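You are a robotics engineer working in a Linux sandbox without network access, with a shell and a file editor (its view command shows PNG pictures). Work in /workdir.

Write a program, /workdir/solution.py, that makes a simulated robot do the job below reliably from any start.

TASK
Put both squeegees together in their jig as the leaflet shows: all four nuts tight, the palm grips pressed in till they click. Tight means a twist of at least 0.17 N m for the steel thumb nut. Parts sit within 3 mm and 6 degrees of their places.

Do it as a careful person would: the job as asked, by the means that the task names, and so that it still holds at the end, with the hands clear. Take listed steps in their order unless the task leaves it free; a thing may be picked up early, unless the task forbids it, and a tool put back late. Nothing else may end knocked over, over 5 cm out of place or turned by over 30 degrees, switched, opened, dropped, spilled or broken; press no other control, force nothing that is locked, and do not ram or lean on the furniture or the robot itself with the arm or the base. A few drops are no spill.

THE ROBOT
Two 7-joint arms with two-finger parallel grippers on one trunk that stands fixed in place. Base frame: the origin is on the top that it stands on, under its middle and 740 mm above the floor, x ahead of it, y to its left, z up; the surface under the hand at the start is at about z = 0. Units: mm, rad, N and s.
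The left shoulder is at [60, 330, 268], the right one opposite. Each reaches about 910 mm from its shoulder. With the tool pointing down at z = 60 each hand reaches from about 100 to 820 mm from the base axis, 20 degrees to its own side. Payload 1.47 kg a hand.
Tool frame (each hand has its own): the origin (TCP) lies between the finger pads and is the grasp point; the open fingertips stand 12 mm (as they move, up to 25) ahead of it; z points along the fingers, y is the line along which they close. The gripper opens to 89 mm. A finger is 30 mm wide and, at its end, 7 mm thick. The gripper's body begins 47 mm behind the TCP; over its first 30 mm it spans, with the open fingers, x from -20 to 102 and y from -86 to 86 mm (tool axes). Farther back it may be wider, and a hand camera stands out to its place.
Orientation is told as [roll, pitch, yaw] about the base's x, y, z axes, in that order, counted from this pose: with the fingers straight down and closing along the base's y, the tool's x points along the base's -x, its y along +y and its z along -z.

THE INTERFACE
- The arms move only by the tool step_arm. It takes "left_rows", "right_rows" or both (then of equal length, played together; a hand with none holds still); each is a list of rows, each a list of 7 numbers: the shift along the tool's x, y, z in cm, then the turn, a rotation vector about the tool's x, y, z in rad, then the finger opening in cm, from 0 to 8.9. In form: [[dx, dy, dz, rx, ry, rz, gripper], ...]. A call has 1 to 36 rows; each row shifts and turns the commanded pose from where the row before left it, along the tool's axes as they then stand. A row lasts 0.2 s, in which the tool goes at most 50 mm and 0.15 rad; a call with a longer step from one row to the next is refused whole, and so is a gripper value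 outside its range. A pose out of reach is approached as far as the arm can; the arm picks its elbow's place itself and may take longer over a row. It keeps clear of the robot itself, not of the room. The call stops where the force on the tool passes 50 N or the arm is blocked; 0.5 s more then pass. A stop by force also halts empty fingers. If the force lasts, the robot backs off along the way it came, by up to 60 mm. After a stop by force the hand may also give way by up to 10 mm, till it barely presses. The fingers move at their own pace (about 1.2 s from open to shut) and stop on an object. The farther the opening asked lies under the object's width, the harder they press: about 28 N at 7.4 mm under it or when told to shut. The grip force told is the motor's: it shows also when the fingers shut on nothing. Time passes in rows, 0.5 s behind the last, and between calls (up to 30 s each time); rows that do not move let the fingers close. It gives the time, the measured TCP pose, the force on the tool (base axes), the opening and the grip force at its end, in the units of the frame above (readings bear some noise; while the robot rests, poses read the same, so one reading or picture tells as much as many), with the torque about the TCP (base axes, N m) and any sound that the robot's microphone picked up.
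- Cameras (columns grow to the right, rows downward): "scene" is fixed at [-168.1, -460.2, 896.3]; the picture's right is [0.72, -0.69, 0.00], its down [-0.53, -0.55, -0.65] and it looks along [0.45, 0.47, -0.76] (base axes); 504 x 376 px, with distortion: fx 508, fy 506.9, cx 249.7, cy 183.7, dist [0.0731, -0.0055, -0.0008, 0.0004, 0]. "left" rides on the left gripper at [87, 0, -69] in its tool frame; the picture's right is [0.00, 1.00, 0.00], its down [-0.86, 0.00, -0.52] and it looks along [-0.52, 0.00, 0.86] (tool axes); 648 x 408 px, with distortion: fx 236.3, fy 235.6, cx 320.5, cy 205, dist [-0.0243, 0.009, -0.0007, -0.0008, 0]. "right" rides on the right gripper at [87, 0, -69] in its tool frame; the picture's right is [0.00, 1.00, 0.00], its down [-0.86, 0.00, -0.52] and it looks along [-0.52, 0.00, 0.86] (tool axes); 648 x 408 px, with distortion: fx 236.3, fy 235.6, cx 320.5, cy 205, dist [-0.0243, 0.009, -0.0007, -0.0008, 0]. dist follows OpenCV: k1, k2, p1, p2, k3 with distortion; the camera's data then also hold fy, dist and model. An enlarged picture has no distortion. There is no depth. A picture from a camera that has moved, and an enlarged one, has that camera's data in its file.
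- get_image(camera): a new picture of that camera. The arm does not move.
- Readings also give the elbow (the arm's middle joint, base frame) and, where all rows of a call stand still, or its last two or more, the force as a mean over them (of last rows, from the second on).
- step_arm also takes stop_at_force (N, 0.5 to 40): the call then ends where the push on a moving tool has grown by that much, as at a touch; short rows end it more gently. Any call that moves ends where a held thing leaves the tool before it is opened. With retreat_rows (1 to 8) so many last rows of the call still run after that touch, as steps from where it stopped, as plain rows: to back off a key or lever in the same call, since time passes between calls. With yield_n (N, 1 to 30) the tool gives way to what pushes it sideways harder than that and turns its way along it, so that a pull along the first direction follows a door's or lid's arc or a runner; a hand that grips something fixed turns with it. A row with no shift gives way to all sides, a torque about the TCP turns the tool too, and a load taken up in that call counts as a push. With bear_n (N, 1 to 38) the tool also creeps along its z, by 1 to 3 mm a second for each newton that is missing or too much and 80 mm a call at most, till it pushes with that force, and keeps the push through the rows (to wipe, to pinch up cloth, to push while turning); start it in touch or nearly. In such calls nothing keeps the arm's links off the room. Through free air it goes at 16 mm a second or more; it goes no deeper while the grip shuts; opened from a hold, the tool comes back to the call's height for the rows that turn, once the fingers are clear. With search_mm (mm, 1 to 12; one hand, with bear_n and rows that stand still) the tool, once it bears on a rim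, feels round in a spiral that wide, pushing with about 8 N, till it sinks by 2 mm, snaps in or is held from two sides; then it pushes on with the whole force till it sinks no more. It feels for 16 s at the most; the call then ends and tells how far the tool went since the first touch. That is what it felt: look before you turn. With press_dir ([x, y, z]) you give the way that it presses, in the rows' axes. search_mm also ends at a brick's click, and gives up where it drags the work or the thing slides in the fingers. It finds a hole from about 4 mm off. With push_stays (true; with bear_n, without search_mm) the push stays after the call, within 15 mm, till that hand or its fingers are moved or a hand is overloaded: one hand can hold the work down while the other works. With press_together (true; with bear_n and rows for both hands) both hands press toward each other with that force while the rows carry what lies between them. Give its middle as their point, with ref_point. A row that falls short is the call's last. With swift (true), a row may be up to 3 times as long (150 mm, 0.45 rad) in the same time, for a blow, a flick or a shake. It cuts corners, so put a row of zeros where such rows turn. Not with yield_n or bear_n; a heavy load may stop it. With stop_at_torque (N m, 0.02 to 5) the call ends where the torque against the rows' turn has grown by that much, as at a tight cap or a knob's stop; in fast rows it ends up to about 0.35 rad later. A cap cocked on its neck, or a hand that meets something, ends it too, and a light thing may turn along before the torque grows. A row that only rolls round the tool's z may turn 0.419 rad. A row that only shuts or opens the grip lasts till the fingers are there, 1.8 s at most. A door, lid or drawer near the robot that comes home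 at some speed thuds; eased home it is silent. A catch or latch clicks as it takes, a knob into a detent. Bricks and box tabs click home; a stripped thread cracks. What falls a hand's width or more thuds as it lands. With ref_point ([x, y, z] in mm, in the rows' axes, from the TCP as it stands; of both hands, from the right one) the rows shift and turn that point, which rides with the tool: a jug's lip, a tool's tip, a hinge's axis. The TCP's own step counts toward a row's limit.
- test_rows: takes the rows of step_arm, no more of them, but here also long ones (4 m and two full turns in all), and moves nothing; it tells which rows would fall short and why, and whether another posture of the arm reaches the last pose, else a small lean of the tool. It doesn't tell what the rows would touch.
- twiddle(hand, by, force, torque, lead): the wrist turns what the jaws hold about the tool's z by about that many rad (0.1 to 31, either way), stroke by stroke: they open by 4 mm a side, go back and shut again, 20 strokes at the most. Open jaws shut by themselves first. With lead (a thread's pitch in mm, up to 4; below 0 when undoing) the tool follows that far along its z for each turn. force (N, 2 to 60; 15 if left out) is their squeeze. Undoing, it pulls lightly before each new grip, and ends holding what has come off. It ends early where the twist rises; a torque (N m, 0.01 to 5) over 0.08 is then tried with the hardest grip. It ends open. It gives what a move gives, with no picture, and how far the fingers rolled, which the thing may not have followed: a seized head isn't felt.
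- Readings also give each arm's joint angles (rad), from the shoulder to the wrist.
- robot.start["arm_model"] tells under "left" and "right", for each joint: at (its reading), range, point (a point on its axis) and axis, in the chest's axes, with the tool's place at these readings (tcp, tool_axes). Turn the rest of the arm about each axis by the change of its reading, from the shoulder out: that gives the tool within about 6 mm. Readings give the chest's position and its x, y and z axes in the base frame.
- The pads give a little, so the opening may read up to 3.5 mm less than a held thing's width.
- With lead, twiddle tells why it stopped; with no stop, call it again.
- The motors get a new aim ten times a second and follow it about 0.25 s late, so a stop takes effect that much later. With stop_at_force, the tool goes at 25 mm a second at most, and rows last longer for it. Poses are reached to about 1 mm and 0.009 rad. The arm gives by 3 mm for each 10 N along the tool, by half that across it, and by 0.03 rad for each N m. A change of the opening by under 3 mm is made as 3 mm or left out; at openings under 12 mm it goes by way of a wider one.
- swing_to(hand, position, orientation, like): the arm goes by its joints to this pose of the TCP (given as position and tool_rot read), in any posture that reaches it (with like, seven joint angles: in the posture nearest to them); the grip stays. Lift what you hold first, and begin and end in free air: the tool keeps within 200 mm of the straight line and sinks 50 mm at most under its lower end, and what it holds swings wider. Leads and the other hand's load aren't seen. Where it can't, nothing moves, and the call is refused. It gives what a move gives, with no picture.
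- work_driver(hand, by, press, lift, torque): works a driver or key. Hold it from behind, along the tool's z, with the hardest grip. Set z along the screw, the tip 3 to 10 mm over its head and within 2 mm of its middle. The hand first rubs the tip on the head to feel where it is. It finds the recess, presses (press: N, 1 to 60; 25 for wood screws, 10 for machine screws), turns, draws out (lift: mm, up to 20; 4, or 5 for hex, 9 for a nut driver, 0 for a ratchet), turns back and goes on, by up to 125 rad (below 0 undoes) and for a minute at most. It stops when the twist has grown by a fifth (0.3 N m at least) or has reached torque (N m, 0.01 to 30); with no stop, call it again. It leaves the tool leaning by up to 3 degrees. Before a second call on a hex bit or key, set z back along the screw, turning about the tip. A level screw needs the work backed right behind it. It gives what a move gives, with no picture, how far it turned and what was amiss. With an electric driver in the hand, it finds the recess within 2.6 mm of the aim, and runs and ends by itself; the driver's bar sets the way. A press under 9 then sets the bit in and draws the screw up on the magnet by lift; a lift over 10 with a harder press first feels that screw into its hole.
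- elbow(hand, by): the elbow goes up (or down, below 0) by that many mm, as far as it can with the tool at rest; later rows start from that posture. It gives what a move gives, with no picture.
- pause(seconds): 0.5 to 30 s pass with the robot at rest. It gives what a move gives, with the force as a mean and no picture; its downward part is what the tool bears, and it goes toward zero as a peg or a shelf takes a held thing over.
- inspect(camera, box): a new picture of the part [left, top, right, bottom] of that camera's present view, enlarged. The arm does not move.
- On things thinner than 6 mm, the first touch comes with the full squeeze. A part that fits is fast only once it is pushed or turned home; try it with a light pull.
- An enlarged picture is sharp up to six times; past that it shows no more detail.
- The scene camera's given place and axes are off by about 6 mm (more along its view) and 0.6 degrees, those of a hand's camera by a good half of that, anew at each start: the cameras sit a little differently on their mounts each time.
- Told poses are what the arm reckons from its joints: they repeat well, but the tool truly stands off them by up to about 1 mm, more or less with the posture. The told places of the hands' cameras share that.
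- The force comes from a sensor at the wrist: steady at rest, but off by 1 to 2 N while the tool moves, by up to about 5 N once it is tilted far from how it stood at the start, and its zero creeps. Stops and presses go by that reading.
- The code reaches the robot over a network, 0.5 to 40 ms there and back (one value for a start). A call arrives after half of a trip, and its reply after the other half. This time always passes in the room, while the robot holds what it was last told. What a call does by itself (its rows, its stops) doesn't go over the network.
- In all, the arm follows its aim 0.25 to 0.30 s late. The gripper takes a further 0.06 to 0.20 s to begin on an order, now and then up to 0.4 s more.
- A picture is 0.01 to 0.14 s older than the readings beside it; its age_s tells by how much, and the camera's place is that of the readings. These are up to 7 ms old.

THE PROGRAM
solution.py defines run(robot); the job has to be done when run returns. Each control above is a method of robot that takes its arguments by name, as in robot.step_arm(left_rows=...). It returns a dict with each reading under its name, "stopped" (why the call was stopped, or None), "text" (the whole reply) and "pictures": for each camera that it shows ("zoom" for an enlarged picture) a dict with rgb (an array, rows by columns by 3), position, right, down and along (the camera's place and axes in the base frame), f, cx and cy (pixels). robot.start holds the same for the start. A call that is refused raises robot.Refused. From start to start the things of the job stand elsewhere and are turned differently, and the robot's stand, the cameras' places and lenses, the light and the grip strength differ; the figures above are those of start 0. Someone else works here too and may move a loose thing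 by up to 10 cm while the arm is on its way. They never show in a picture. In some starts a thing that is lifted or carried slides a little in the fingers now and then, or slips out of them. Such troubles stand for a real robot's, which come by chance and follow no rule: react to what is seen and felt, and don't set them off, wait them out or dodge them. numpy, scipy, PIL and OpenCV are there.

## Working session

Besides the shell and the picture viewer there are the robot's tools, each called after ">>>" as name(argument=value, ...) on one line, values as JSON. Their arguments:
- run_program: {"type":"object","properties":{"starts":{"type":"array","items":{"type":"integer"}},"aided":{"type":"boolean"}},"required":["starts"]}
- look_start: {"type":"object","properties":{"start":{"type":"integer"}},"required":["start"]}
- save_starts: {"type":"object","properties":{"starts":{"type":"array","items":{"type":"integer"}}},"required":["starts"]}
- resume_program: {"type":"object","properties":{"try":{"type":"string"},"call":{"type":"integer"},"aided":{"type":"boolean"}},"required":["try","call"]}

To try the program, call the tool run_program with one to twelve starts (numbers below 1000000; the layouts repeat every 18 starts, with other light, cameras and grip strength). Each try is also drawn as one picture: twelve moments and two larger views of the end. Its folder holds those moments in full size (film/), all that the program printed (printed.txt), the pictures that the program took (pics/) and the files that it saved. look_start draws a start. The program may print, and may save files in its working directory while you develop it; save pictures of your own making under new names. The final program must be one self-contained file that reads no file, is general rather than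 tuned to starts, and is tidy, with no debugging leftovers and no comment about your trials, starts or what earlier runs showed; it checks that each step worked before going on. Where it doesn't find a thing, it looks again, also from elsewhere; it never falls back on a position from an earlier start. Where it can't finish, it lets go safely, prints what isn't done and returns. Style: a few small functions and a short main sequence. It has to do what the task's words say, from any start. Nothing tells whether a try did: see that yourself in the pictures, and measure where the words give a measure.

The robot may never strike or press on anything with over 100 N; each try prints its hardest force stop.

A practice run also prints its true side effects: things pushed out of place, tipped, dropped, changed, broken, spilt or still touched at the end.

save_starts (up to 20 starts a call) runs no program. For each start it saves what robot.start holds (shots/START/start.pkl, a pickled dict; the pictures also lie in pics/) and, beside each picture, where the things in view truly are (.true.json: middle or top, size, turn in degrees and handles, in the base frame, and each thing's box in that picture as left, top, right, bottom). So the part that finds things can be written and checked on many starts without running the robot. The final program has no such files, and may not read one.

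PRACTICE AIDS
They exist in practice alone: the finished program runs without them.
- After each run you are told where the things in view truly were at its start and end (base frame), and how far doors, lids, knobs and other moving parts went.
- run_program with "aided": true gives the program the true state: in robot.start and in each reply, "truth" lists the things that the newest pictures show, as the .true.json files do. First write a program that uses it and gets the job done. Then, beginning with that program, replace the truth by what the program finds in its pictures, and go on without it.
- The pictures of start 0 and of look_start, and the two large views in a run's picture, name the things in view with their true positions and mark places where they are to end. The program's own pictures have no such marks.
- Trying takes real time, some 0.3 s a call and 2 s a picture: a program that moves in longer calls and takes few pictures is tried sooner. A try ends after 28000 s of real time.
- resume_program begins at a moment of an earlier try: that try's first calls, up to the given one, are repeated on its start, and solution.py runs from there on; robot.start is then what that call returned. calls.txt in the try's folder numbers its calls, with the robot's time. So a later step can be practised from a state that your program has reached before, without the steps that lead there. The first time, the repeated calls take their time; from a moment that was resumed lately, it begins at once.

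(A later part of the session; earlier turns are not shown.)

>>> run_program(starts=[13,7,8,15,1,4,11,6,14,9,2,17], aided=true)

```text
start 13: the program ran to its end; ended at 1923 s after 2280 calls; force stops 0; side effects: none; picture: runs/029_start13/film.png
truly, at the start (base frame, mm): squeegee jig middle [370.0, -20.0, 12.0], turned -90.0 degrees; long squeegee holder middle [541.0, 345.0, 25.0], turned 149.0 degrees; green squeegee rubber middle [389.0, -315.0, 20.0], turned -90.0 degrees; long clamp strip middle [314.0, 275.0, 19.0], turned -90.0 degrees; short squeegee holder middle [538.0, -369.0, 25.0], turned 126.0 degrees; orange squeegee rubber middle [389.0, 275.0, 20.0], turned -90.0 degrees; short clamp strip middle [314.0, -315.0, 19.0], turned -90.0 degrees; steel thumb nut middle [137.0, 387.0, 9.0], turned -105.0 degrees; steel thumb nut middle [271.0, 280.0, 17.0], turned -4.0 degrees; palm grip middle [227.0, 151.0, 16.0], turned -76.0 degrees; steel thumb nut middle [250.0, -360.0, 17.0], turned -90.0 degrees; steel thumb nut middle [128.0, -401.0, 9.0], turned -91.0 degrees; palm grip middle [250.0, -245.0, 16.0], turned -90.0 degrees; squeegees parts board middle [380.0, -315.0, 8.0], turned -90.0 degrees; squeegees parts board middle [380.0, 275.0, 8.0], turned -90.0 degrees; leaflet middle [659.0, -29.0, 133.0], turned -90.0 degrees
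truly, at the end (base frame, mm): squeegee jig middle [374.0, -39.0, 12.0], turned -95.0 degrees; long squeegee holder middle [444.0, -45.0, 35.0], turned -95.0 degrees; green squeegee rubber middle [412.0, -41.0, 30.0], turned -95.0 degrees; long clamp strip middle [421.0, -42.0, 38.0], turned -95.0 degrees; short squeegee holder middle [322.0, -34.0, 35.0], turned -95.0 degrees; orange squeegee rubber middle [290.0, -31.0, 30.0], turned -96.0 degrees; short clamp strip middle [298.0, -31.0, 38.0], turned -95.0 degrees; steel thumb nut middle [137.0, 387.0, 9.0], turned -105.0 degrees; steel thumb nut middle [295.0, -73.0, 57.0], turned -55.0 degrees; palm grip middle [461.0, -47.0, 48.0], turned -95.0 degrees; steel thumb nut middle [303.0, 10.0, 57.0], turned -15.0 degrees; steel thumb nut middle [128.0, -401.0, 9.0], turned -91.0 degrees; palm grip middle [339.0, -35.0, 48.0], turned -95.0 degrees
Stopped: the thumb nut could not be fitted
Both squeegees are put together.

start 7: the program ran to its end; ended at 1365 s after 953 calls; force stops 0; side effects: none; picture: runs/029_start7/film.png
truly, at the start (base frame, mm): squeegee jig middle [320.0, -70.0, 12.0], turned -90.0 degrees; long squeegee holder middle [495.0, 273.0, 25.0], turned -174.0 degrees; green squeegee rubber middle [339.0, -365.0, 20.0], turned -90.0 degrees; long clamp strip middle [264.0, 225.0, 19.0], turned -90.0 degrees; short squeegee holder middle [501.0, -415.0, 25.0], turned 124.0 degrees; orange squeegee rubber middle [339.0, 225.0, 20.0], turned -90.0 degrees; short clamp strip middle [264.0, -365.0, 19.0], turned -90.0 degrees; steel thumb nut middle [176.0, 290.0, 17.0], turned 2.0 degrees; steel thumb nut middle [165.0, 366.0, 17.0], turned -90.0 degrees; palm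 grip middle [150.0, 113.0, 14.0], turned 120.0 degrees; steel thumb nut middle [216.0, -388.0, 17.0], turned 49.0 degrees; palm grip middle [203.0, -311.0, 16.0], turned 101.0 degrees; leaflet middle [605.0, -70.0, 133.0], turned -90.0 degrees; squeegees parts board middle [330.0, -365.0, 8.0], turned -90.0 degrees; squeegees parts board middle [330.0, 225.0, 8.0], turned -90.0 degrees
truly, at the end (base frame, mm): squeegee jig middle [320.0, -70.0, 12.0], turned -90.0 degrees; long squeegee holder middle [390.0, -69.0, 35.0], turned -90.0 degrees; green squeegee rubber middle [358.0, -69.0, 30.0], turned -90.0 degrees; long clamp strip middle [366.0, -69.0, 38.0], turned -90.0 degrees; short squeegee holder middle [268.0, -69.0, 35.0], turned -90.0 degrees; orange squeegee rubber middle [235.0, -70.0, 30.0], turned -90.0 degrees; short clamp strip middle [245.0, -69.0, 38.0], turned -90.0 degrees; steel thumb nut middle [244.0, -27.0, 57.0], turned -37.0 degrees; steel thumb nut middle [367.0, -9.0, 57.0], turned -165.0 degrees; palm grip middle [407.0, -69.0, 48.0], turned 90.0 degrees; steel thumb nut middle [367.0, -129.0, 57.0], turned 64.0 degrees; steel thumb nut middle [245.0, -111.0, 57.0], turned -73.0 degrees; palm grip middle [285.0, -69.0, 48.0], turned 90.0 degrees; squeegees parts board middle [330.0, -365.0, 8.0], turned -90.0 degrees
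Both squeegees are put together.

start 8: the program ran to its end; ended at 1518 s after 1011 calls; force stops 0; side effects: none; picture: runs/029_start8/film.png
truly, at the start (base frame, mm): squeegee jig middle [258.0, -74.0, 12.0], turned 83.0 degrees; long squeegee holder middle [438.0, 225.0, 25.0], turned -90.0 degrees; green squeegee rubber middle [339.0, -365.0, 20.0], turned -90.0 degrees; long clamp strip middle [264.0, 225.0, 19.0], turned -90.0 degrees; short squeegee holder middle [438.0, -365.0, 25.0], turned -90.0 degrees; orange squeegee rubber middle [339.0, 225.0, 20.0], turned -90.0 degrees; short clamp strip middle [264.0, -365.0, 19.0], turned -90.0 degrees; palm grip middle [242.0, 369.0, 16.0], turned -178.0 degrees; steel thumb nut middle [210.0, -374.0, 17.0], turned 51.0 degrees; steel thumb nut middle [72.0, -431.0, 9.0], turned 53.0 degrees; palm grip middle [200.0, -295.0, 16.0], turned -90.0 degrees; leaflet middle [605.0, -70.0, 133.0], turned -90.0 degrees; squeegees parts board middle [330.0, 225.0, 8.0], turned -90.0 degrees; squeegees parts board middle [330.0, -365.0, 8.0], turned -90.0 degrees
truly, at the end (base frame, mm): squeegee jig middle [258.0, -74.0, 12.0], turned 83.0 degrees; long squeegee holder middle [189.0, -67.0, 35.0], turned 83.0 degrees; green squeegee rubber middle [221.0, -70.0, 30.0], turned -97.0 degrees; long clamp strip middle [212.0, -68.0, 38.0], turned -96.0 degrees; short squeegee holder middle [311.0, -79.0, 35.0], turned 83.0 degrees; orange squeegee rubber middle [343.0, -83.0, 30.0], turned 83.0 degrees; short clamp strip middle [335.0, -83.0, 38.0], turned 83.0 degrees; steel thumb nut middle [206.0, -129.0, 57.0], turned -112.0 degrees; steel thumb nut middle [339.0, -40.0, 57.0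], turned -152.0 degrees; palm grip middle [294.0, -78.0, 48.0], turned 83.0 degrees; steel thumb nut middle [329.0, -124.0, 57.0], turned 93.0 degrees; steel thumb nut middle [219.0, -10.0, 57.0], turned -178.0 degrees; palm grip middle [172.0, -65.0, 48.0], turned -97.0 degrees; squeegees parts board middle [330.0, -365.0, 8.0], turned -90.0 degrees
Both squeegees are put together.

start 15: the program ran to its end; ended at 2534 s after 1449 calls; force stops 0; side effects: none; picture: runs/029_start15/film.png
truly, at the start (base frame, mm): squeegee jig middle [320.0, -70.0, 12.0], turned -90.0 degrees; long squeegee holder middle [438.0, 225.0, 25.0], turned -90.0 degrees; green squeegee rubber middle [339.0, -365.0, 20.0], turned -90.0 degrees; long clamp strip middle [264.0, 225.0, 19.0], turned -90.0 degrees; short squeegee holder middle [448.0, -409.0, 25.0], turned -109.0 degrees; orange squeegee rubber middle [339.0, 225.0, 20.0], turned -90.0 degrees; short clamp strip middle [264.0, -365.0, 19.0], turned -90.0 degrees; steel thumb nut middle [163.0, 367.0, 17.0], turned 61.0 degrees; steel thumb nut middle [6.0, 224.0, 9.0], turned 9.0 degrees; palm grip middle [156.0, 106.0, 15.0], turned -105.0 degrees; palm grip middle [200.0, -295.0, 16.0], turned -90.0 degrees; leaflet middle [608.0, -58.0, 133.0], turned -89.0 degrees; squeegees parts board middle [330.0, -365.0, 8.0], turned -90.0 degrees; squeegees parts board middle [330.0, 225.0, 8.0], turned -90.0 degrees
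truly, at the end (base frame, mm): squeegee jig middle [320.0, -70.0, 12.0], turned -90.0 degrees; long squeegee holder middle [390.0, -70.0, 35.0], turned -90.0 degrees; green squeegee rubber middle [357.0, -70.0, 30.0], turned -90.0 degrees; long clamp strip middle [367.0, -69.0, 38.0], turned -90.0 degrees; short squeegee holder middle [268.0, -70.0, 35.0], turned -90.0 degrees; orange squeegee rubber middle [236.0, -70.0, 30.0], turned -90.0 degrees; short clamp strip middle [245.0, -70.0, 38.0], turned 90.0 degrees; steel thumb nut middle [245.0, -28.0, 57.0], turned -15.0 degrees; steel thumb nut middle [245.0, -112.0, 57.0], turned 71.0 degrees; palm grip middle [285.0, -70.0, 48.0], turned -90.0 degrees; steel thumb nut middle [366.0, -130.0, 57.0], turned -31.0 degrees; steel thumb nut middle [366.0, -10.0, 57.0], turned -131.0 degrees; palm grip middle [320.0, -90.0, 39.0], turned -90.0 degrees; squeegees parts board middle [330.0, -365.0, 8.0], turned -90.0 degrees
Stopped: the palm grip could not be fitted
Both squeegees are put together.

start 1: the program ran to its end; ended at 1176 s after 833 calls; force stops 0; side effects: none; picture: runs/029_start1/film.png
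truly, at the start (base frame, mm): squeegee jig middle [370.0, 180.0, 12.0], turned -90.0 degrees; long squeegee holder middle [540.0, 504.0, 25.0], turned -143.0 degrees; green squeegee rubber middle [389.0, -115.0, 20.0], turned -90.0 degrees; long clamp strip middle [314.0, 475.0, 19.0], turned -90.0 degrees; short squeegee holder middle [514.0, -215.0, 25.0], turned -2.0 degrees; orange squeegee rubber middle [389.0, 475.0, 20.0], turned -90.0 degrees; short clamp strip middle [314.0, -115.0, 19.0], turned -90.0 degrees; steel thumb nut middle [252.0, 586.0, 17.0], turned -173.0 degrees; steel thumb nut middle [263.0, 441.0, 17.0], turned 53.0 degrees; palm grip middle [183.0, 630.0, 13.0], turned 166.0 degrees; steel thumb nut middle [250.0, -160.0, 17.0], turned -90.0 degrees; steel thumb nut middle [61.0, -202.0, 9.0], turned -43.0 degrees; palm grip middle [261.0, -83.0, 16.0], turned 66.0 degrees; leaflet middle [660.0, 181.0, 133.0], turned -91.0 degrees; squeegees parts board middle [380.0, -115.0, 8.0], turned -90.0 degrees
truly, at the end (base frame, mm): squeegee jig middle [370.0, 180.0, 12.0], turned -90.0 degrees; long squeegee holder middle [440.0, 180.0, 35.0], turned -90.0 degrees; green squeegee rubber middle [408.0, 180.0, 30.0], turned -90.0 degrees; long clamp strip middle [417.0, 180.0, 38.0], turned 90.0 degrees; short squeegee holder middle [318.0, 181.0, 35.0], turned -90.0 degrees; orange squeegee rubber middle [285.0, 180.0, 30.0], turned -90.0 degrees; short clamp strip middle [294.0, 181.0, 38.0], turned -90.0 degrees; steel thumb nut middle [416.0, 120.0, 57.0], turned 104.0 degrees; steel thumb nut middle [294.0, 139.0, 57.0], turned -8.0 degrees; palm grip middle [457.0, 180.0, 48.0], turned 90.0 degrees; steel thumb nut middle [416.0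, 240.0, 57.0], turned -13.0 degrees; steel thumb nut middle [294.0, 223.0, 57.0], turned -65.0 degrees; palm grip middle [335.0, 181.0, 48.0], turned 90.0 degrees; squeegees parts board middle [380.0, 475.0, 8.0], turned -90.0 degrees
Both squeegees are put together.

start 4: the program ran to its end; ended at 1386 s after 880 calls; force stops 0; side effects: none; picture: runs/029_start4/film.png
truly, at the start (base frame, mm): squeegee jig middle [370.0, -70.0, 12.0], turned -90.0 degrees; long squeegee holder middle [553.0, 284.0, 25.0], turned -33.0 degrees; green squeegee rubber middle [389.0, -365.0, 20.0], turned -90.0 degrees; long clamp strip middle [314.0, 225.0, 19.0], turned -90.0 degrees; short squeegee holder middle [546.0, -443.0, 25.0], turned 6.0 degrees; orange squeegee rubber middle [389.0, 225.0, 20.0], turned -90.0 degrees; short clamp strip middle [314.0, -365.0, 19.0], turned -90.0 degrees; steel thumb nut middle [232.0, 342.0, 17.0], turned 62.0 degrees; steel thumb nut middle [114.0, 212.0, 9.0], turned -97.0 degrees; palm grip middle [204.0, 168.0, 15.0], turned 21.0 degrees; steel thumb nut middle [260.0, -371.0, 17.0], turned -115.0 degrees; steel thumb nut middle [234.0, -484.0, 17.0], turned -166.0 degrees; palm grip middle [250.0, -295.0, 16.0], turned -90.0 degrees; squeegees parts board middle [380.0, 225.0, 8.0], turned -90.0 degrees; squeegees parts board middle [380.0, -365.0, 8.0], turned -90.0 degrees; leaflet middle [661.0, -69.0, 133.0], turned -91.0 degrees
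truly, at the end (base frame, mm): squeegee jig middle [370.0, -70.0, 12.0], turned -90.0 degrees; long squeegee holder middle [440.0, -69.0, 35.0], turned -90.0 degrees; green squeegee rubber middle [408.0, -70.0, 30.0], turned -90.0 degrees; long clamp strip middle [417.0, -70.0, 38.0], turned -90.0 degrees; short squeegee holder middle [318.0, -70.0, 35.0], turned -90.0 degrees; orange squeegee rubber middle [286.0, -70.0, 30.0], turned -90.0 degrees; short clamp strip middle [295.0, -70.0, 38.0], turned 90.0 degrees; steel thumb nut middle [295.0, -112.0, 57.0], turned 1.0 degrees; steel thumb nut middle [416.0, -9.0, 57.0], turned -58.0 degrees; palm grip middle [457.0, -69.0, 48.0], turned 90.0 degrees; steel thumb nut middle [295.0, -28.0, 57.0], turned 84.0 degrees; steel thumb nut middle [417.0, -129.0, 57.0], turned -104.0 degrees; palm grip middle [335.0, -70.0, 48.0], turned -90.0 degrees; squeegees parts board middle [380.0, -365.0, 8.0], turned -90.0 degrees
Both squeegees are put together.

start 11: the program ran to its end; ended at 1187 s after 837 calls; force stops 0; side effects: none; picture: runs/029_start11/film.png
truly, at the start (base frame, mm): squeegee jig middle [370.0, -120.0, 12.0], turned -90.0 degrees; long squeegee holder middle [562.0, 303.0, 24.0], turned 134.0 degrees; green squeegee rubber middle [389.0, -415.0, 20.0], turned -90.0 degrees; long clamp strip middle [314.0, 175.0, 19.0], turned -90.0 degrees; short squeegee holder middle [517.0, -499.0, 25.0], turned 16.0 degrees; orange squeegee rubber middle [389.0, 175.0, 20.0], turned -90.0 degrees; short clamp strip middle [314.0, -415.0, 19.0], turned -90.0 degrees; steel thumb nut middle [105.0, 242.0, 9.0], turned -142.0 degrees; steel thumb nut middle [121.0, 192.0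, 9.0], turned 11.0 degrees; palm grip middle [116.0, 87.0, 8.0], turned 118.0 degrees; steel thumb nut middle [250.0, -460.0, 17.0], turned -90.0 degrees; steel thumb nut middle [142.0, -573.0, 9.0], turned -52.0 degrees; palm grip middle [250.0, -345.0, 16.0], turned -90.0 degrees; leaflet middle [658.0, -124.0, 133.0], turned -91.0 degrees; squeegees parts board middle [380.0, 175.0, 8.0], turned -90.0 degrees; squeegees parts board middle [380.0, -415.0, 8.0], turned -90.0 degrees
truly, at the end (base frame, mm): squeegee jig middle [370.0, -120.0, 12.0], turned -90.0 degrees; long squeegee holder middle [440.0, -119.0, 35.0], turned -90.0 degrees; green squeegee rubber middle [408.0, -119.0, 30.0], turned -90.0 degrees; long clamp strip middle [417.0, -119.0, 38.0], turned -90.0 degrees; short squeegee holder middle [318.0, -119.0, 35.0], turned -90.0 degrees; orange squeegee rubber middle [286.0, -120.0, 30.0], turned -90.0 degrees; short clamp strip middle [294.0, -119.0, 38.0], turned 90.0 degrees; steel thumb nut middle [295.0, -161.0, 57.0], turned -126.0 degrees; steel thumb nut middle [295.0, -77.0, 57.0], turned 28.0 degrees; palm grip middle [457.0, -119.0, 48.0], turned 90.0 degrees; steel thumb nut middle [417.0, -59.0, 57.0], turned -23.0 degrees; steel thumb nut middle [417.0, -179.0, 57.0], turned 47.0 degrees; palm grip middle [335.0, -119.0, 48.0], turned 90.0 degrees; squeegees parts board middle [380.0, -415.0, 8.0], turned -90.0 degrees
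Both squeegees are put together.

start 6: the program ran to its end; ended at 1250 s after 888 calls; force stops 0; side effects: none; picture: runs/029_start6/film.png
truly, at the start (base frame, mm): squeegee jig middle [370.0, -20.0, 12.0], turned -90.0 degrees; long squeegee holder middle [475.0, 305.0, 25.0], turned -88.0 degrees; green squeegee rubber middle [389.0, -315.0, 20.0], turned -90.0 degrees; long clamp strip middle [302.0, 300.0, 19.0], turned -88.0 degrees; short squeegee holder middle [501.0, -398.0, 25.0], turned 67.0 degrees; orange squeegee rubber middle [377.0, 302.0, 20.0], turned -88.0 degrees; short clamp strip middle [314.0, -315.0, 19.0], turned -90.0 degrees; steel thumb nut middle [72.0, 224.0, 9.0], turned 167.0 degrees; steel thumb nut middle [205.0, 353.0, 17.0], turned -126.0 degrees; palm grip middle [215.0, 200.0, 16.0], turned -3.0 degrees; steel thumb nut middle [247.0, -341.0, 17.0], turned -25.0 degrees; steel thumb nut middle [217.0, -423.0, 17.0], turned -113.0 degrees; palm grip middle [250.0, -245.0, 16.0], turned -90.0 degrees; squeegees parts board middle [368.0, 302.0, 8.0], turned -88.0 degrees; leaflet middle [655.0, -20.0, 133.0], turned -90.0 degrees; squeegees parts board middle [380.0, -315.0, 8.0], turned -90.0 degrees
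truly, at the end (base frame, mm): squeegee jig middle [370.0, -20.0, 12.0], turned -90.0 degrees; long squeegee holder middle [439.0, -20.0, 35.0], turned -90.0 degrees; green squeegee rubber middle [407.0, -20.0, 30.0], turned -90.0 degrees; long clamp strip middle [416.0, -20.0, 38.0], turned -90.0 degrees; short squeegee holder middle [318.0, -20.0, 35.0], turned -90.0 degrees; orange squeegee rubber middle [286.0, -20.0, 30.0], turned -90.0 degrees; short clamp strip middle [294.0, -20.0, 38.0], turned -90.0 degrees; steel thumb nut middle [416.0, -80.0, 57.0], turned -163.0 degrees; steel thumb nut middle [295.0, -62.0, 57.0], turned 155.0 degrees; palm grip middle [456.0, -20.0, 48.0], turned -90.0 degrees; steel thumb nut middle [295.0, 22.0, 57.0], turned 17.0 degrees; steel thumb nut middle [416.0, 40.0, 57.0], turned -19.0 degrees; palm grip middle [335.0, -20.0, 48.0], turned -90.0 degrees
Both squeegees are put together.

start 14: the program ran to its end; ended at 1542 s after 1060 calls; force stops 0; side effects: none; picture: runs/029_start14/film.png
truly, at the start (base frame, mm): squeegee jig middle [370.0, -20.0, 12.0], turned -90.0 degrees; long squeegee holder middle [502.0, 332.0, 25.0], turned 95.0 degrees; green squeegee rubber middle [389.0, -315.0, 20.0], turned -90.0 degrees; long clamp strip middle [314.0, 275.0, 19.0], turned -90.0 degrees; short squeegee holder middle [488.0, -315.0, 25.0], turned -90.0 degrees; orange squeegee rubber middle [389.0, 275.0, 20.0], turned -90.0 degrees; short clamp strip middle [314.0, -315.0, 19.0], turned -90.0 degrees; steel thumb nut middle [174.0, 315.0, 9.0], turned 129.0 degrees; steel thumb nut middle [186.0, 253.0, 9.0], turned -80.0 degrees; palm grip middle [130.0, 188.0, 8.0], turned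 -31.0 degrees; steel thumb nut middle [250.0, -360.0, 17.0], turned -90.0 degrees; steel thumb nut middle [163.0, -373.0, 9.0], turned 169.0 degrees; palm grip middle [250.0, -245.0, 16.0], turned -90.0 degrees; squeegees parts board middle [380.0, -315.0, 8.0], turned -90.0 degrees; squeegees parts board middle [380.0, 275.0, 8.0], turned -90.0 degrees; leaflet middle [655.0, -20.0, 133.0], turned -90.0 degrees
truly, at the end (base frame, mm): squeegee jig middle [370.0, -20.0, 12.0], turned -90.0 degrees; long squeegee holder middle [440.0, -20.0, 35.0], turned -90.0 degrees; green squeegee rubber middle [408.0, -19.0, 30.0], turned -90.0 degrees; long clamp strip middle [417.0, -19.0, 38.0], turned -90.0 degrees; short squeegee holder middle [318.0, -19.0, 35.0], turned -90.0 degrees; orange squeegee rubber middle [286.0, -19.0, 30.0], turned -90.0 degrees; short clamp strip middle [294.0, -19.0, 38.0], turned -89.0 degrees; steel thumb nut middle [294.0, 22.0, 57.0], turned 95.0 degrees; steel thumb nut middle [294.0, -62.0, 57.0], turned -110.0 degrees; palm grip middle [457.0, -20.0, 48.0], turned -90.0 degrees; steel thumb nut middle [417.0, -80.0, 57.0], turned -46.0 degrees; steel thumb nut middle [417.0, 40.0, 57.0], turned -105.0 degrees; palm grip middle [335.0, -19.0, 48.0], turned -90.0 degrees
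Both squeegees are put together.

start 9: the program ran to its end; ended at 1900 s after 1257 calls; force stops 0; side effects: none; picture: runs/029_start9/film.png
truly, at the start (base frame, mm): squeegee jig middle [320.0, -70.0, 12.0], turned -90.0 degrees; long squeegee holder middle [488.0, 244.0, 25.0], turned -35.0 degrees; green squeegee rubber middle [339.0, -365.0, 20.0], turned -90.0 degrees; long clamp strip middle [264.0, 225.0, 19.0], turned -90.0 degrees; short squeegee holder middle [467.0, -420.0, 25.0], turned 23.0 degrees; orange squeegee rubber middle [339.0, 225.0, 20.0], turned -90.0 degrees; short clamp strip middle [264.0, -365.0, 19.0], turned -90.0 degrees; steel thumb nut middle [112.0, 203.0, 9.0], turned 61.0 degrees; steel thumb nut middle [195.0, 361.0, 17.0], turned 84.0 degrees; palm grip middle [156.0, 106.0, 16.0], turned -18.0 degrees; steel thumb nut middle [200.0, -410.0, 17.0], turned -90.0 degrees; palm grip middle [215.0, -295.0, 16.0], turned -94.0 degrees; squeegees parts board middle [330.0, 225.0, 8.0], turned -90.0 degrees; leaflet middle [610.0, -72.0, 133.0], turned -89.0 degrees; squeegees parts board middle [330.0, -365.0, 8.0], turned -90.0 degrees
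truly, at the end (base frame, mm): squeegee jig middle [320.0, -70.0, 12.0], turned -90.0 degrees; long squeegee holder middle [390.0, -70.0, 35.0], turned -90.0 degrees; green squeegee rubber middle [358.0, -70.0, 30.0], turned -90.0 degrees; long clamp strip middle [367.0, -70.0, 38.0], turned -90.0 degrees; short squeegee holder middle [268.0, -69.0, 35.0], turned -90.0 degrees; orange squeegee rubber middle [235.0, -70.0, 30.0], turned -90.0 degrees; short clamp strip middle [245.0, -70.0, 38.0], turned 90.0 degrees; steel thumb nut middle [245.0, -27.0, 57.0], turned 74.0 degrees; steel thumb nut middle [367.0, -10.0, 57.0], turned 32.0 degrees; palm grip middle [320.0, -103.0, 29.0], turned -90.0 degrees; steel thumb nut middle [245.0, -111.0, 57.0], turned -7.0 degrees; steel thumb nut middle [367.0, -131.0, 57.0], turned -47.0 degrees; palm grip middle [285.0, -69.0, 48.0], turned -90.0 degrees; squeegees parts board middle [330.0, -365.0, 8.0], turned -90.0 degrees
Stopped: no palm grip is to be seen
Both squeegees are put together.

start 2: the program ran to its end; ended at 1576 s after 1054 calls; force stops 0; side effects: none; picture: runs/029_start2/film.png
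truly, at the start (base frame, mm): squeegee jig middle [370.0, -120.0, 12.0], turned -90.0 degrees; long squeegee holder middle [564.0, 241.0, 24.0], turned 121.0 degrees; green squeegee rubber middle [389.0, -415.0, 20.0], turned -90.0 degrees; long clamp strip middle [314.0, 175.0, 19.0], turned -90.0 degrees; short squeegee holder middle [514.0, -542.0, 25.0], turned 68.0 degrees; orange squeegee rubber middle [389.0, 175.0, 20.0], turned -90.0 degrees; short clamp strip middle [314.0, -415.0, 19.0], turned -90.0 degrees; palm grip middle [242.0, 57.0, 16.0], turned 8.0 degrees; steel thumb nut middle [255.0, -426.0, 17.0], turned 169.0 degrees; steel thumb nut middle [266.0, -578.0, 11.0], turned 0.0 degrees; palm grip middle [250.0, -345.0, 16.0], turned -90.0 degrees; leaflet middle [655.0, -120.0, 133.0], turned -90.0 degrees; squeegees parts board middle [380.0, 175.0, 8.0], turned -90.0 degrees; squeegees parts board middle [380.0, -415.0, 8.0], turned -90.0 degrees
truly, at the end (base frame, mm): squeegee jig middle [370.0, -120.0, 12.0], turned -90.0 degrees; long squeegee holder middle [440.0, -120.0, 35.0], turned -90.0 degrees; green squeegee rubber middle [408.0, -120.0, 30.0], turned -90.0 degrees; long clamp strip middle [416.0, -120.0, 38.0], turned -90.0 degrees; short squeegee holder middle [318.0, -120.0, 35.0], turned -90.0 degrees; orange squeegee rubber middle [286.0, -120.0, 30.0], turned -90.0 degrees; short clamp strip middle [294.0, -120.0, 38.0], turned 90.0 degrees; steel thumb nut middle [417.0, -60.0, 57.0], turned -38.0 degrees; steel thumb nut middle [295.0, -162.0, 57.0], turned -104.0 degrees; palm grip middle [457.0, -120.0, 48.0], turned 90.0 degrees; steel thumb nut middle [417.0, -180.0, 57.0], turned -134.0 degrees; palm grip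 middle [335.0, -120.0, 48.0], turned 90.0 degrees; squeegees parts board middle [380.0, -415.0, 8.0], turned -90.0 degrees
Both squeegees are put together.

start 17: the program ran to its end; ended at 1636 s after 1056 calls; force stops 0; side effects: none; picture: runs/029_start17/film.png
truly, at the start (base frame, mm): squeegee jig middle [290.0, -25.0, 12.0], turned 0.0 degrees; long squeegee holder middle [547.0, 307.0, 25.0], turned -125.0 degrees; green squeegee rubber middle [389.0, -315.0, 20.0], turned -90.0 degrees; long clamp strip middle [314.0, 275.0, 19.0], turned -90.0 degrees; short squeegee holder middle [489.0, -416.0, 25.0], turned -77.0 degrees; orange squeegee rubber middle [389.0, 275.0, 20.0], turned -90.0 degrees; short clamp strip middle [314.0, -315.0, 19.0], turned -90.0 degrees; steel thumb nut middle [255.0, 374.0, 17.0], turned 71.0 degrees; steel thumb nut middle [231.0, 270.0, 17.0], turned 106.0 degrees; palm grip middle [110.0, 171.0, 8.0], turned 34.0 degrees; steel thumb nut middle [250.0, -360.0, 17.0], turned -90.0 degrees; palm grip middle [250.0, -245.0, 16.0], turned -90.0 degrees; squeegees parts board middle [380.0, -315.0, 8.0], turned -90.0 degrees; squeegees parts board middle [380.0, 275.0, 8.0], turned -90.0 degrees; leaflet middle [655.0, -20.0, 133.0], turned -90.0 degrees
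truly, at the end (base frame, mm): squeegee jig middle [290.0, -25.0, 12.0], turned 0.0 degrees; long squeegee holder middle [290.0, 45.0, 35.0], turned 0.0 degrees; green squeegee rubber middle [291.0, 13.0, 30.0], turned 0.0 degrees; long clamp strip middle [291.0, 22.0, 38.0], turned 0.0 degrees; short squeegee holder middle [291.0, -77.0, 35.0], turned 0.0 degrees; orange squeegee rubber middle [290.0, -109.0, 30.0], turned 0.0 degrees; short clamp strip middle [290.0, -100.0, 38.0], turned -180.0 degrees; steel thumb nut middle [350.0, 22.0, 57.0], turned -162.0 degrees; steel thumb nut middle [249.0, -101.0, 57.0], turned 65.0 degrees; palm grip middle [290.0, 62.0, 48.0], turned -180.0 degrees; steel thumb nut middle [333.0, -100.0, 57.0], turned -50.0 degrees; steel thumb nut middle [230.0, 21.0, 57.0], turned 44.0 degrees; palm grip middle [291.0, -60.0, 48.0], turned -180.0 degrees
Both squeegees are put together.
```

```bash
cd /workdir && ls && wc -l src/* && ls runs | tail -20
```

```text
base.py
col.py
dev.py
ds.py
e1.py
ed.py
errs007.pkl
f1.py
f2.py
f3.py
f4.py
f5.py
fall.py
geo2.py
geo3.py
geo4.py
geo5.py
geo_fit.py
hv.py
kin.py
lint.py
m1.py
m2.py
m3.py
m4.py
m5.py
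m6.py
m7.py
mf.py
mk.sh
mm.py
mont.py
mv.py
n1.py
n2.py
n3.py
pics
pl1.py
r1.py
runs
s1.py
shots
show_truth.py
sol_017.py
sol_020.py
solution.py
src
src_017
src_020
src_023
src_026
src_old1
src_old2
start0
t1.py
t_collect.py
t_drop.py
t_log.py
t_mech.py
t_mech2.py
t_near.py
t_opt.py
t_r12.py
t_side.py
t_slip.py
t_util.py
t_way.py
tc.py
ti.py
tj.py
tk.py
tr.py
ts.py
v
   97 src/a_geom.py
  124 src/b_models.py
  285 src/b_search.py
  255 src/b_vision.py
  255 src/c_arm.py
  195 src/d_cell.py
  206 src/e_plan.py
  305 src/f_main.py
 1722 total
026_start550
026_start553
026_start554
026_start555
026_start556
026_start557
027_start13
028_start13
029_start1
029_start11
029_start13
029_start14
029_start15
029_start17
029_start2
029_start4
029_start6
029_start7
029_start8
029_start9
```

```bash
cd /workdir && cat src/e_plan.py
```

```text
# ---------------------------------------------------------------- choosing the arm and the grasp

# tool is in the thing's frame, rest is the thing's pose when set aside. A rough hold lets it turn in the fingers.
Hold = namedtuple("Hold", "cost tool width rest rough", defaults=(np.eye(4), False))
Place = namedtuple("Place", "cost frame tool seat")
Move = namedtuple("Move", "arm hold opening pick puts")
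Slide = namedtuple("Slide", "cost arm tool shift on_top")
# Of the things that can be turned over between the pads: the turn that brings y to the line of the fingers,
# their width along it, their corners across it (half breadth, height), and the heights at which the pads may bear.
Profile = namedtuple("Profile", "frame width corners bulk")
PROFILES = {NUT: Profile(np.eye(4), 23, ((8.4, 0), (11.5, 6), (11.5, NUT_HEIGHT)), (6, NUT_HEIGHT)),
            PALM_GRIP: Profile(flat([0, 0, 0], -np.pi / 2), 80, ((13, 0), (13, 16)), (2, 14))}
FINGER_ROOM = 14.0


def pads_at(point, width, yaw, pitch, along=None):
    """The tool's pose with the pads over the point, and their lowest corner at its height.
    along is the place across the pads that meets the thing."""
    tool, tip = tool_pose([0, 0, 0], yaw, pitch), tip_reach(width)
    along = np.clip(-25 * pitch, -9, 9) if along is None else along
    offset = carry(tool, [along, 0, tip - 4])
    offset[2] = carry(tool, [-15 * np.sign(pitch), 0, tip])[2]
    return shifted(tool, point - offset)


def at_rest(profile, slant):
    """The pose in which the profile touches the ground at this slant, with its bulk over the origin."""
    lowest = min(z * np.cos(slant) - half * np.sin(slant) for half, z in profile.corners)
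    return pose([-np.mean(profile.bulk) * np.sin(slant), 0, -lowest], spin([0, slant, 0]))


def turning_hold(profile, slant, turn, yaw, pitch):
    """The best place on the pads for a thing that is taken at this slant, and set down with so much less of it."""
    tip, rest, found = tip_reach(profile.width), at_rest(profile, slant - turn), []
    for along in range(-12, 13, 3):
        tool = inv(at_rest(profile, slant)) @ pads_at([0, 0, 2.5], profile.width, yaw, pitch, along)
        bulk = carry(inv(tool), np.outer(np.linspace(*profile.bulk, 13), UP))
        on_pads = np.clip(np.minimum(15 - np.abs(bulk[:, 0]), tip - bulk[:, 2]) / 3, 0, 1).mean()
        drop = max(0, -carry(rest @ tool, [[-15, 0, tip], [15, 0, tip]])[:, 2].min())
        found.append(Hold(12 * (1 - on_pads) + drop, profile.frame @ tool, profile.width, rest @ inv(profile.frame)))
    return min(found, key=lambda hold: hold.cost)


def small_holds(thing):
    """The ways to take a small thing aside. One that isn't upright is to be turned towards that."""
    profile, slant = PROFILES[thing.kind], slant_of(thing.frame)
    if slant < 0.6:
        return [Hold(-5 * pitch, profile.frame @ pads_at([0, 0, 8 + 6 * pitch], profile.width, 0, pitch), profile.width)
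                for pitch in (0, -0.3, -0.5, -0.7)]
    found = []
    for low, yaw, turn in itertools.product((0, -0.17, -0.35, -0.52, -0.7), (0, np.pi), (min(slant - 0.36, 1.2), 0)):
        hold = turning_hold(profile, slant, turn, yaw, low if yaw else low + turn)
        found.append(hold._replace(cost=hold.cost + 5 * low ** 2 + 5 * (low + turn) ** 2 + 30 * (turn == 0)))
    rest = at_rest(profile, slant)
    return found + [Hold(45, inv(rest) @ pads_at([0, 0, 2.5], profile.width, yaw, -0.7), profile.width, rest, True)
                    for yaw in np.radians(range(0, 360, 15)) if thing.kind is NUT]


def plate_holds(thing):
    """The ways to take a plate aside that leans or is hemmed in: by both its edges, or by the faces of the upper one."""
    (length, width, height), found = thing.kind.size, []
    outline = np.mgrid[0:0:1j, -width / 2:width / 2:49j, 0:height:2j].reshape(3, -1).T
    for roll in (0, 0.3, 0.55, 1.0, 1.3, np.pi / 2):
        for axes in spin([roll, 0, 0]), spin([-roll, 0, 0]):
            _, across, up = (outline @ axes).T
            pinch = roll > 0.8
            tips = up.max() - 0.4 * width if pinch else up.min() + 0.33 * height * np.cos(roll)
            low, high = across[up > tips].min(), across[up > tips].max()
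            rest = pose(UP * 24 * np.sin(roll), spin(turn_of(axes) * (0.6 * pinch / max(roll, 0.1) - 1)))
            for x, yaw in itertools.product((0, -0.25 * length, 0.25 * length, 18 - length / 2, length / 2 - 18), (0, np.pi)):
                tool = pose(axes=axes) @ pads_at([x, (low + high) / 2, tips], high - low, yaw, 0)
                lean = slant_of(thing.frame @ tool @ pose(axes=FINGERS_DOWN))
                cost = abs(x) / 25 + 2 * pinch + 4 * abs(np.sin(2 * roll)) + 6 * lean ** 2
                found += [Hold(cost, tool, high - low, rest, True)] * int(lean < 0.75)
    return found


def other_holds(thing):
    return small_holds(thing) if thing.kind.small else plate_holds(thing) if thing.kind in PLATES else []


def exact_holds(thing):
    """The ways to take a thing so that it can go straight into its seat."""
    y, height, width = thing.kind.hold
    places = [(0, 0, 0)] if thing.kind is NUT else itertools.product((0, -22, 22), (0, np.pi), (0, -0.35, 0.35))
    return [Hold(abs(x) / 20 + 10 * abs(pitch), pads_at([x, y, height], width, yaw, pitch), width)
            for x, yaw, pitch in places if slant_of(thing.frame) < 0.6]


def stands(frame):
    """Whether a nut at this pose can be taken alike from all sides."""
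    return not -0.99 < frame[2, 2] < 0.85


def equals(kind, frame):
    """The poses that differ from this one only by a turn that the thing doesn't show."""
    count = 12 if kind is NUT and stands(frame) else 2 if kind.reversible else 1
    return [frame @ flat([0, 0, 0], 2 * np.pi * k / count) for k in range(count)]


def shelves(cell, kind, rest):
    """The places at which a thing can be set aside in this pose, for a change of grasp."""
    spots = [frame @ pose([x, 0, 0]) for frame in cell.clearings for x in ((-85, 85) if kind.small else (0,))]
    free = [spot for spot in spots
            if all(np.linalg.norm(guess.middle() - spot[:3, 3]) > 55 for guess in cell.guesses if guess.score > 0.7)]
    return [(spot @ flat([0, 0, 0], turn) @ rest, 0, None)
            for spot in free for turn in np.radians(range(0, 360, 30 if kind.small else 180))]


def likeness(tool, other):
    """2 for nearly the same pose, 1 where it differs only by a turn about the fingers' length, else 0."""
    alike = np.linalg.norm(tool[:3, 3] - other[:3, 3]) < 12 and tool[:3, 2] @ other[:3, 2] > 0.99
    return alike * (1 + (tool[:3, 0] @ other[:3, 0] > 0.99))


def has_room(cell, balls, tool):
    over_table = carry(tool, balls[:, :3])[:, 2] - 1.1 * balls[:, 3]
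    return over_table.min() > -1.5 and gap(balls, tool, cell.leaflet + cell.assembly) > 0.5


def foot_gap(cell, balls, tool):
    """The least distance between the hand, without the wrist, and the arms' feet."""
    middles = carry(tool, balls[:-1, :3])[:, :2]
    return min((np.linalg.norm(middles - arm.shoulder, axis=1) - balls[:-1, 3]).min() for arm in cell.arms) - FOOT


def ranked(cell, arm, hold, opening, places):
    """The places (a pose, a height above it, and a seat) at which the hand has room with this hold, the best first."""
    balls, found = hand_balls(opening), []
    for frame, height, seat in places:
        tool = shifted(frame @ hold.tool, UP * height)
        cost = arm.effort(tool)
        if cost < np.inf and all(has_room(cell, balls, shifted(tool, UP * lift)) for lift in (0, 8, 16)):
            near = [guess for guess in cell.guesses if guess.score > 0.6
                    and np.linalg.norm(guess.middle() - tool[:3, 3]) < 250]
            cost += 0.5 * max(0, 10 - gap(balls, tool, near)) + 0.7 * max(0, 5 - gap(balls, tool, cell.assembly))
            cost += 0.2 * max(0, 15 - gap(balls, tool, cell.leaflet)) + 0.3 * max(0, 10 - foot_gap(cell, balls, tool))
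            cost += 4 * sum(likeness(tool, bad) for bad in cell.bad_grasps)
            found.append(Place(cost, frame, tool, seat))
    return sorted(found, key=lambda place: place.cost)


def best_move(cell, thing, choices, limit):
    """The easiest move of the thing that an arm can make, or None. choices gives for each hold
    the places to which it may go; limit is the most that the pick may cost."""
    options, sources = [], [(frame, 0, None) for frame in equals(thing.kind, thing.frame)]
    for arm, (hold, places), room in itertools.product(cell.arms, choices, (FINGER_ROOM, 7)):
        opening = min(89, hold.width + room)
        picks = [pick for pick in ranked(cell, arm, hold, opening, sources) if pick.cost < limit]
        puts = ranked(cell, arm, hold, min(89, hold.width + FINGER_ROOM), places) if picks else []
        for pick in picks[:3] if puts else []:
            cost = hold.cost + pick.cost + puts[0].cost + 0.3 * (arm is not cell.busy) + 3 * (room < FINGER_ROOM)
            options.append((cost, Move(arm, hold, opening, pick, puts)))
    for _, move in sorted(options, key=lambda option: option[0]):
        if cell.way(move.arm, move.pick.tool) and any(cell.way(move.arm, put.tool) for put in move.puts[:6]):
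            return move
    return None


def plan(cell, thing, seats):
    """A move that takes the thing to one of the seats, or else to a place where it lies handier, or None."""
    kind = thing.kind
    if kind is NUT and stands(thing.frame):     # one of its grasps is to lie straight towards the nearer arm's foot
        x, y, _ = min((thing.middle() - [*arm.shoulder, 0] for arm in cell.arms), key=np.linalg.norm) @ thing.frame[:3, :3]
        thing.frame = thing.frame @ flat([0, 0, 0], np.arctan2(y, x))
    places = [(frame, seat.entry, seat) for seat in seats for frame in equals(kind, seat.frame())]
    direct = [(hold, places) for hold in exact_holds(thing)]
    aside = [(hold, shelves(cell, kind, hold.rest)) for hold in other_holds(thing)]
    moves = (best_move(cell, thing, choices, limit) for limit in (7, 14) for choices in (direct, aside))
    return next(filter(None, moves), None)


def free_shifts(cell, thing):
    """The shifts in which nothing known blocks the thing, each with how well it brings that into the open."""
    kind, half, jig = thing.kind, thing.kind.size / 2, cell.assembly[0]
    skin = carry(thing.frame, UP * half[2] + (kind.shape.edges[::2, :3] - UP * half[2]) * (1 - 1.5 / half)) + UP
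    holds = (exact_holds(thing) + other_holds(thing))[::1 + (kind is not NUT)]
    fingers = [(hand_balls(hold.width + FINGER_ROOM), frame @ hold.tool)
               for frame in equals(kind, thing.frame)[:6] for hold in sorted(holds, key=lambda hold: hold.cost)[:12]]
    inside = lambda shift: sum((part.kind.shape.distance(carry(inv(part.frame), skin + shift)) == 0).sum()
                               for part in cell.leaflet + cell.assembly)
    touching = inside(0)
    for angle in heading(thing.frame) + np.radians(range(0, 360, 30)):
        shifts = np.outer(range(4, 101, 4), spin(UP * angle)[:, 0])
        for shift in list(itertools.takewhile(lambda shift: inside(shift) < touching + 3, shifts))[6::6]:
            room = max([min(8, gap(balls, shifted(tool, shift), cell.assembly)) for balls, tool in fingers], default=0)
            yield shift, room + 0.03 * shift @ unit(thing.middle() - jig.middle()) - 0.04 * np.linalg.norm(shift)


def slides(cell, thing):
    """The ways to slide a thing with shut fingers, from behind it or with their tips on its top, the best first."""
    reach = lambda way: np.min(thing.kind.size / 2 / (np.abs(way @ thing.frame[:3, :3]) + 1e-6))
    middle, balls, found = thing.middle(), hand_balls(0), []
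    for (shift, merit), turn in itertools.product(free_shifts(cell, thing), np.arange(4) * np.pi / 2):
        way, yaw = unit(shift), heading(thing.frame) + turn
        behind = middle - way * (reach(way) + np.abs(way @ spin(UP * yaw)) @ [15, 7, 0] + 4)
        for tips, on_top in (behind - UP * 1.5, False), (behind + UP * 2, False), (middle + UP * reach(UP), True):
            tool = tool_pose(tips + UP * tip_reach(0), yaw)
            worn = sum(np.linalg.norm(at - middle) < 10 and old.on_top == on_top and unit(old.shift) @ way > 0.7
                       for at, old in cell.slid)
            if all(has_room(cell, balls, shifted(tool, shift * k / 4)) for k in range(5)):
                found += [Slide(arm.effort(tool) + 8 * worn + 5 * on_top * slant_of(thing.frame) - merit,
                                arm, tool, shift, on_top) for arm in cell.arms if arm.effort(tool) < np.inf]
    return sorted(found, key=lambda slide: slide.cost)
```

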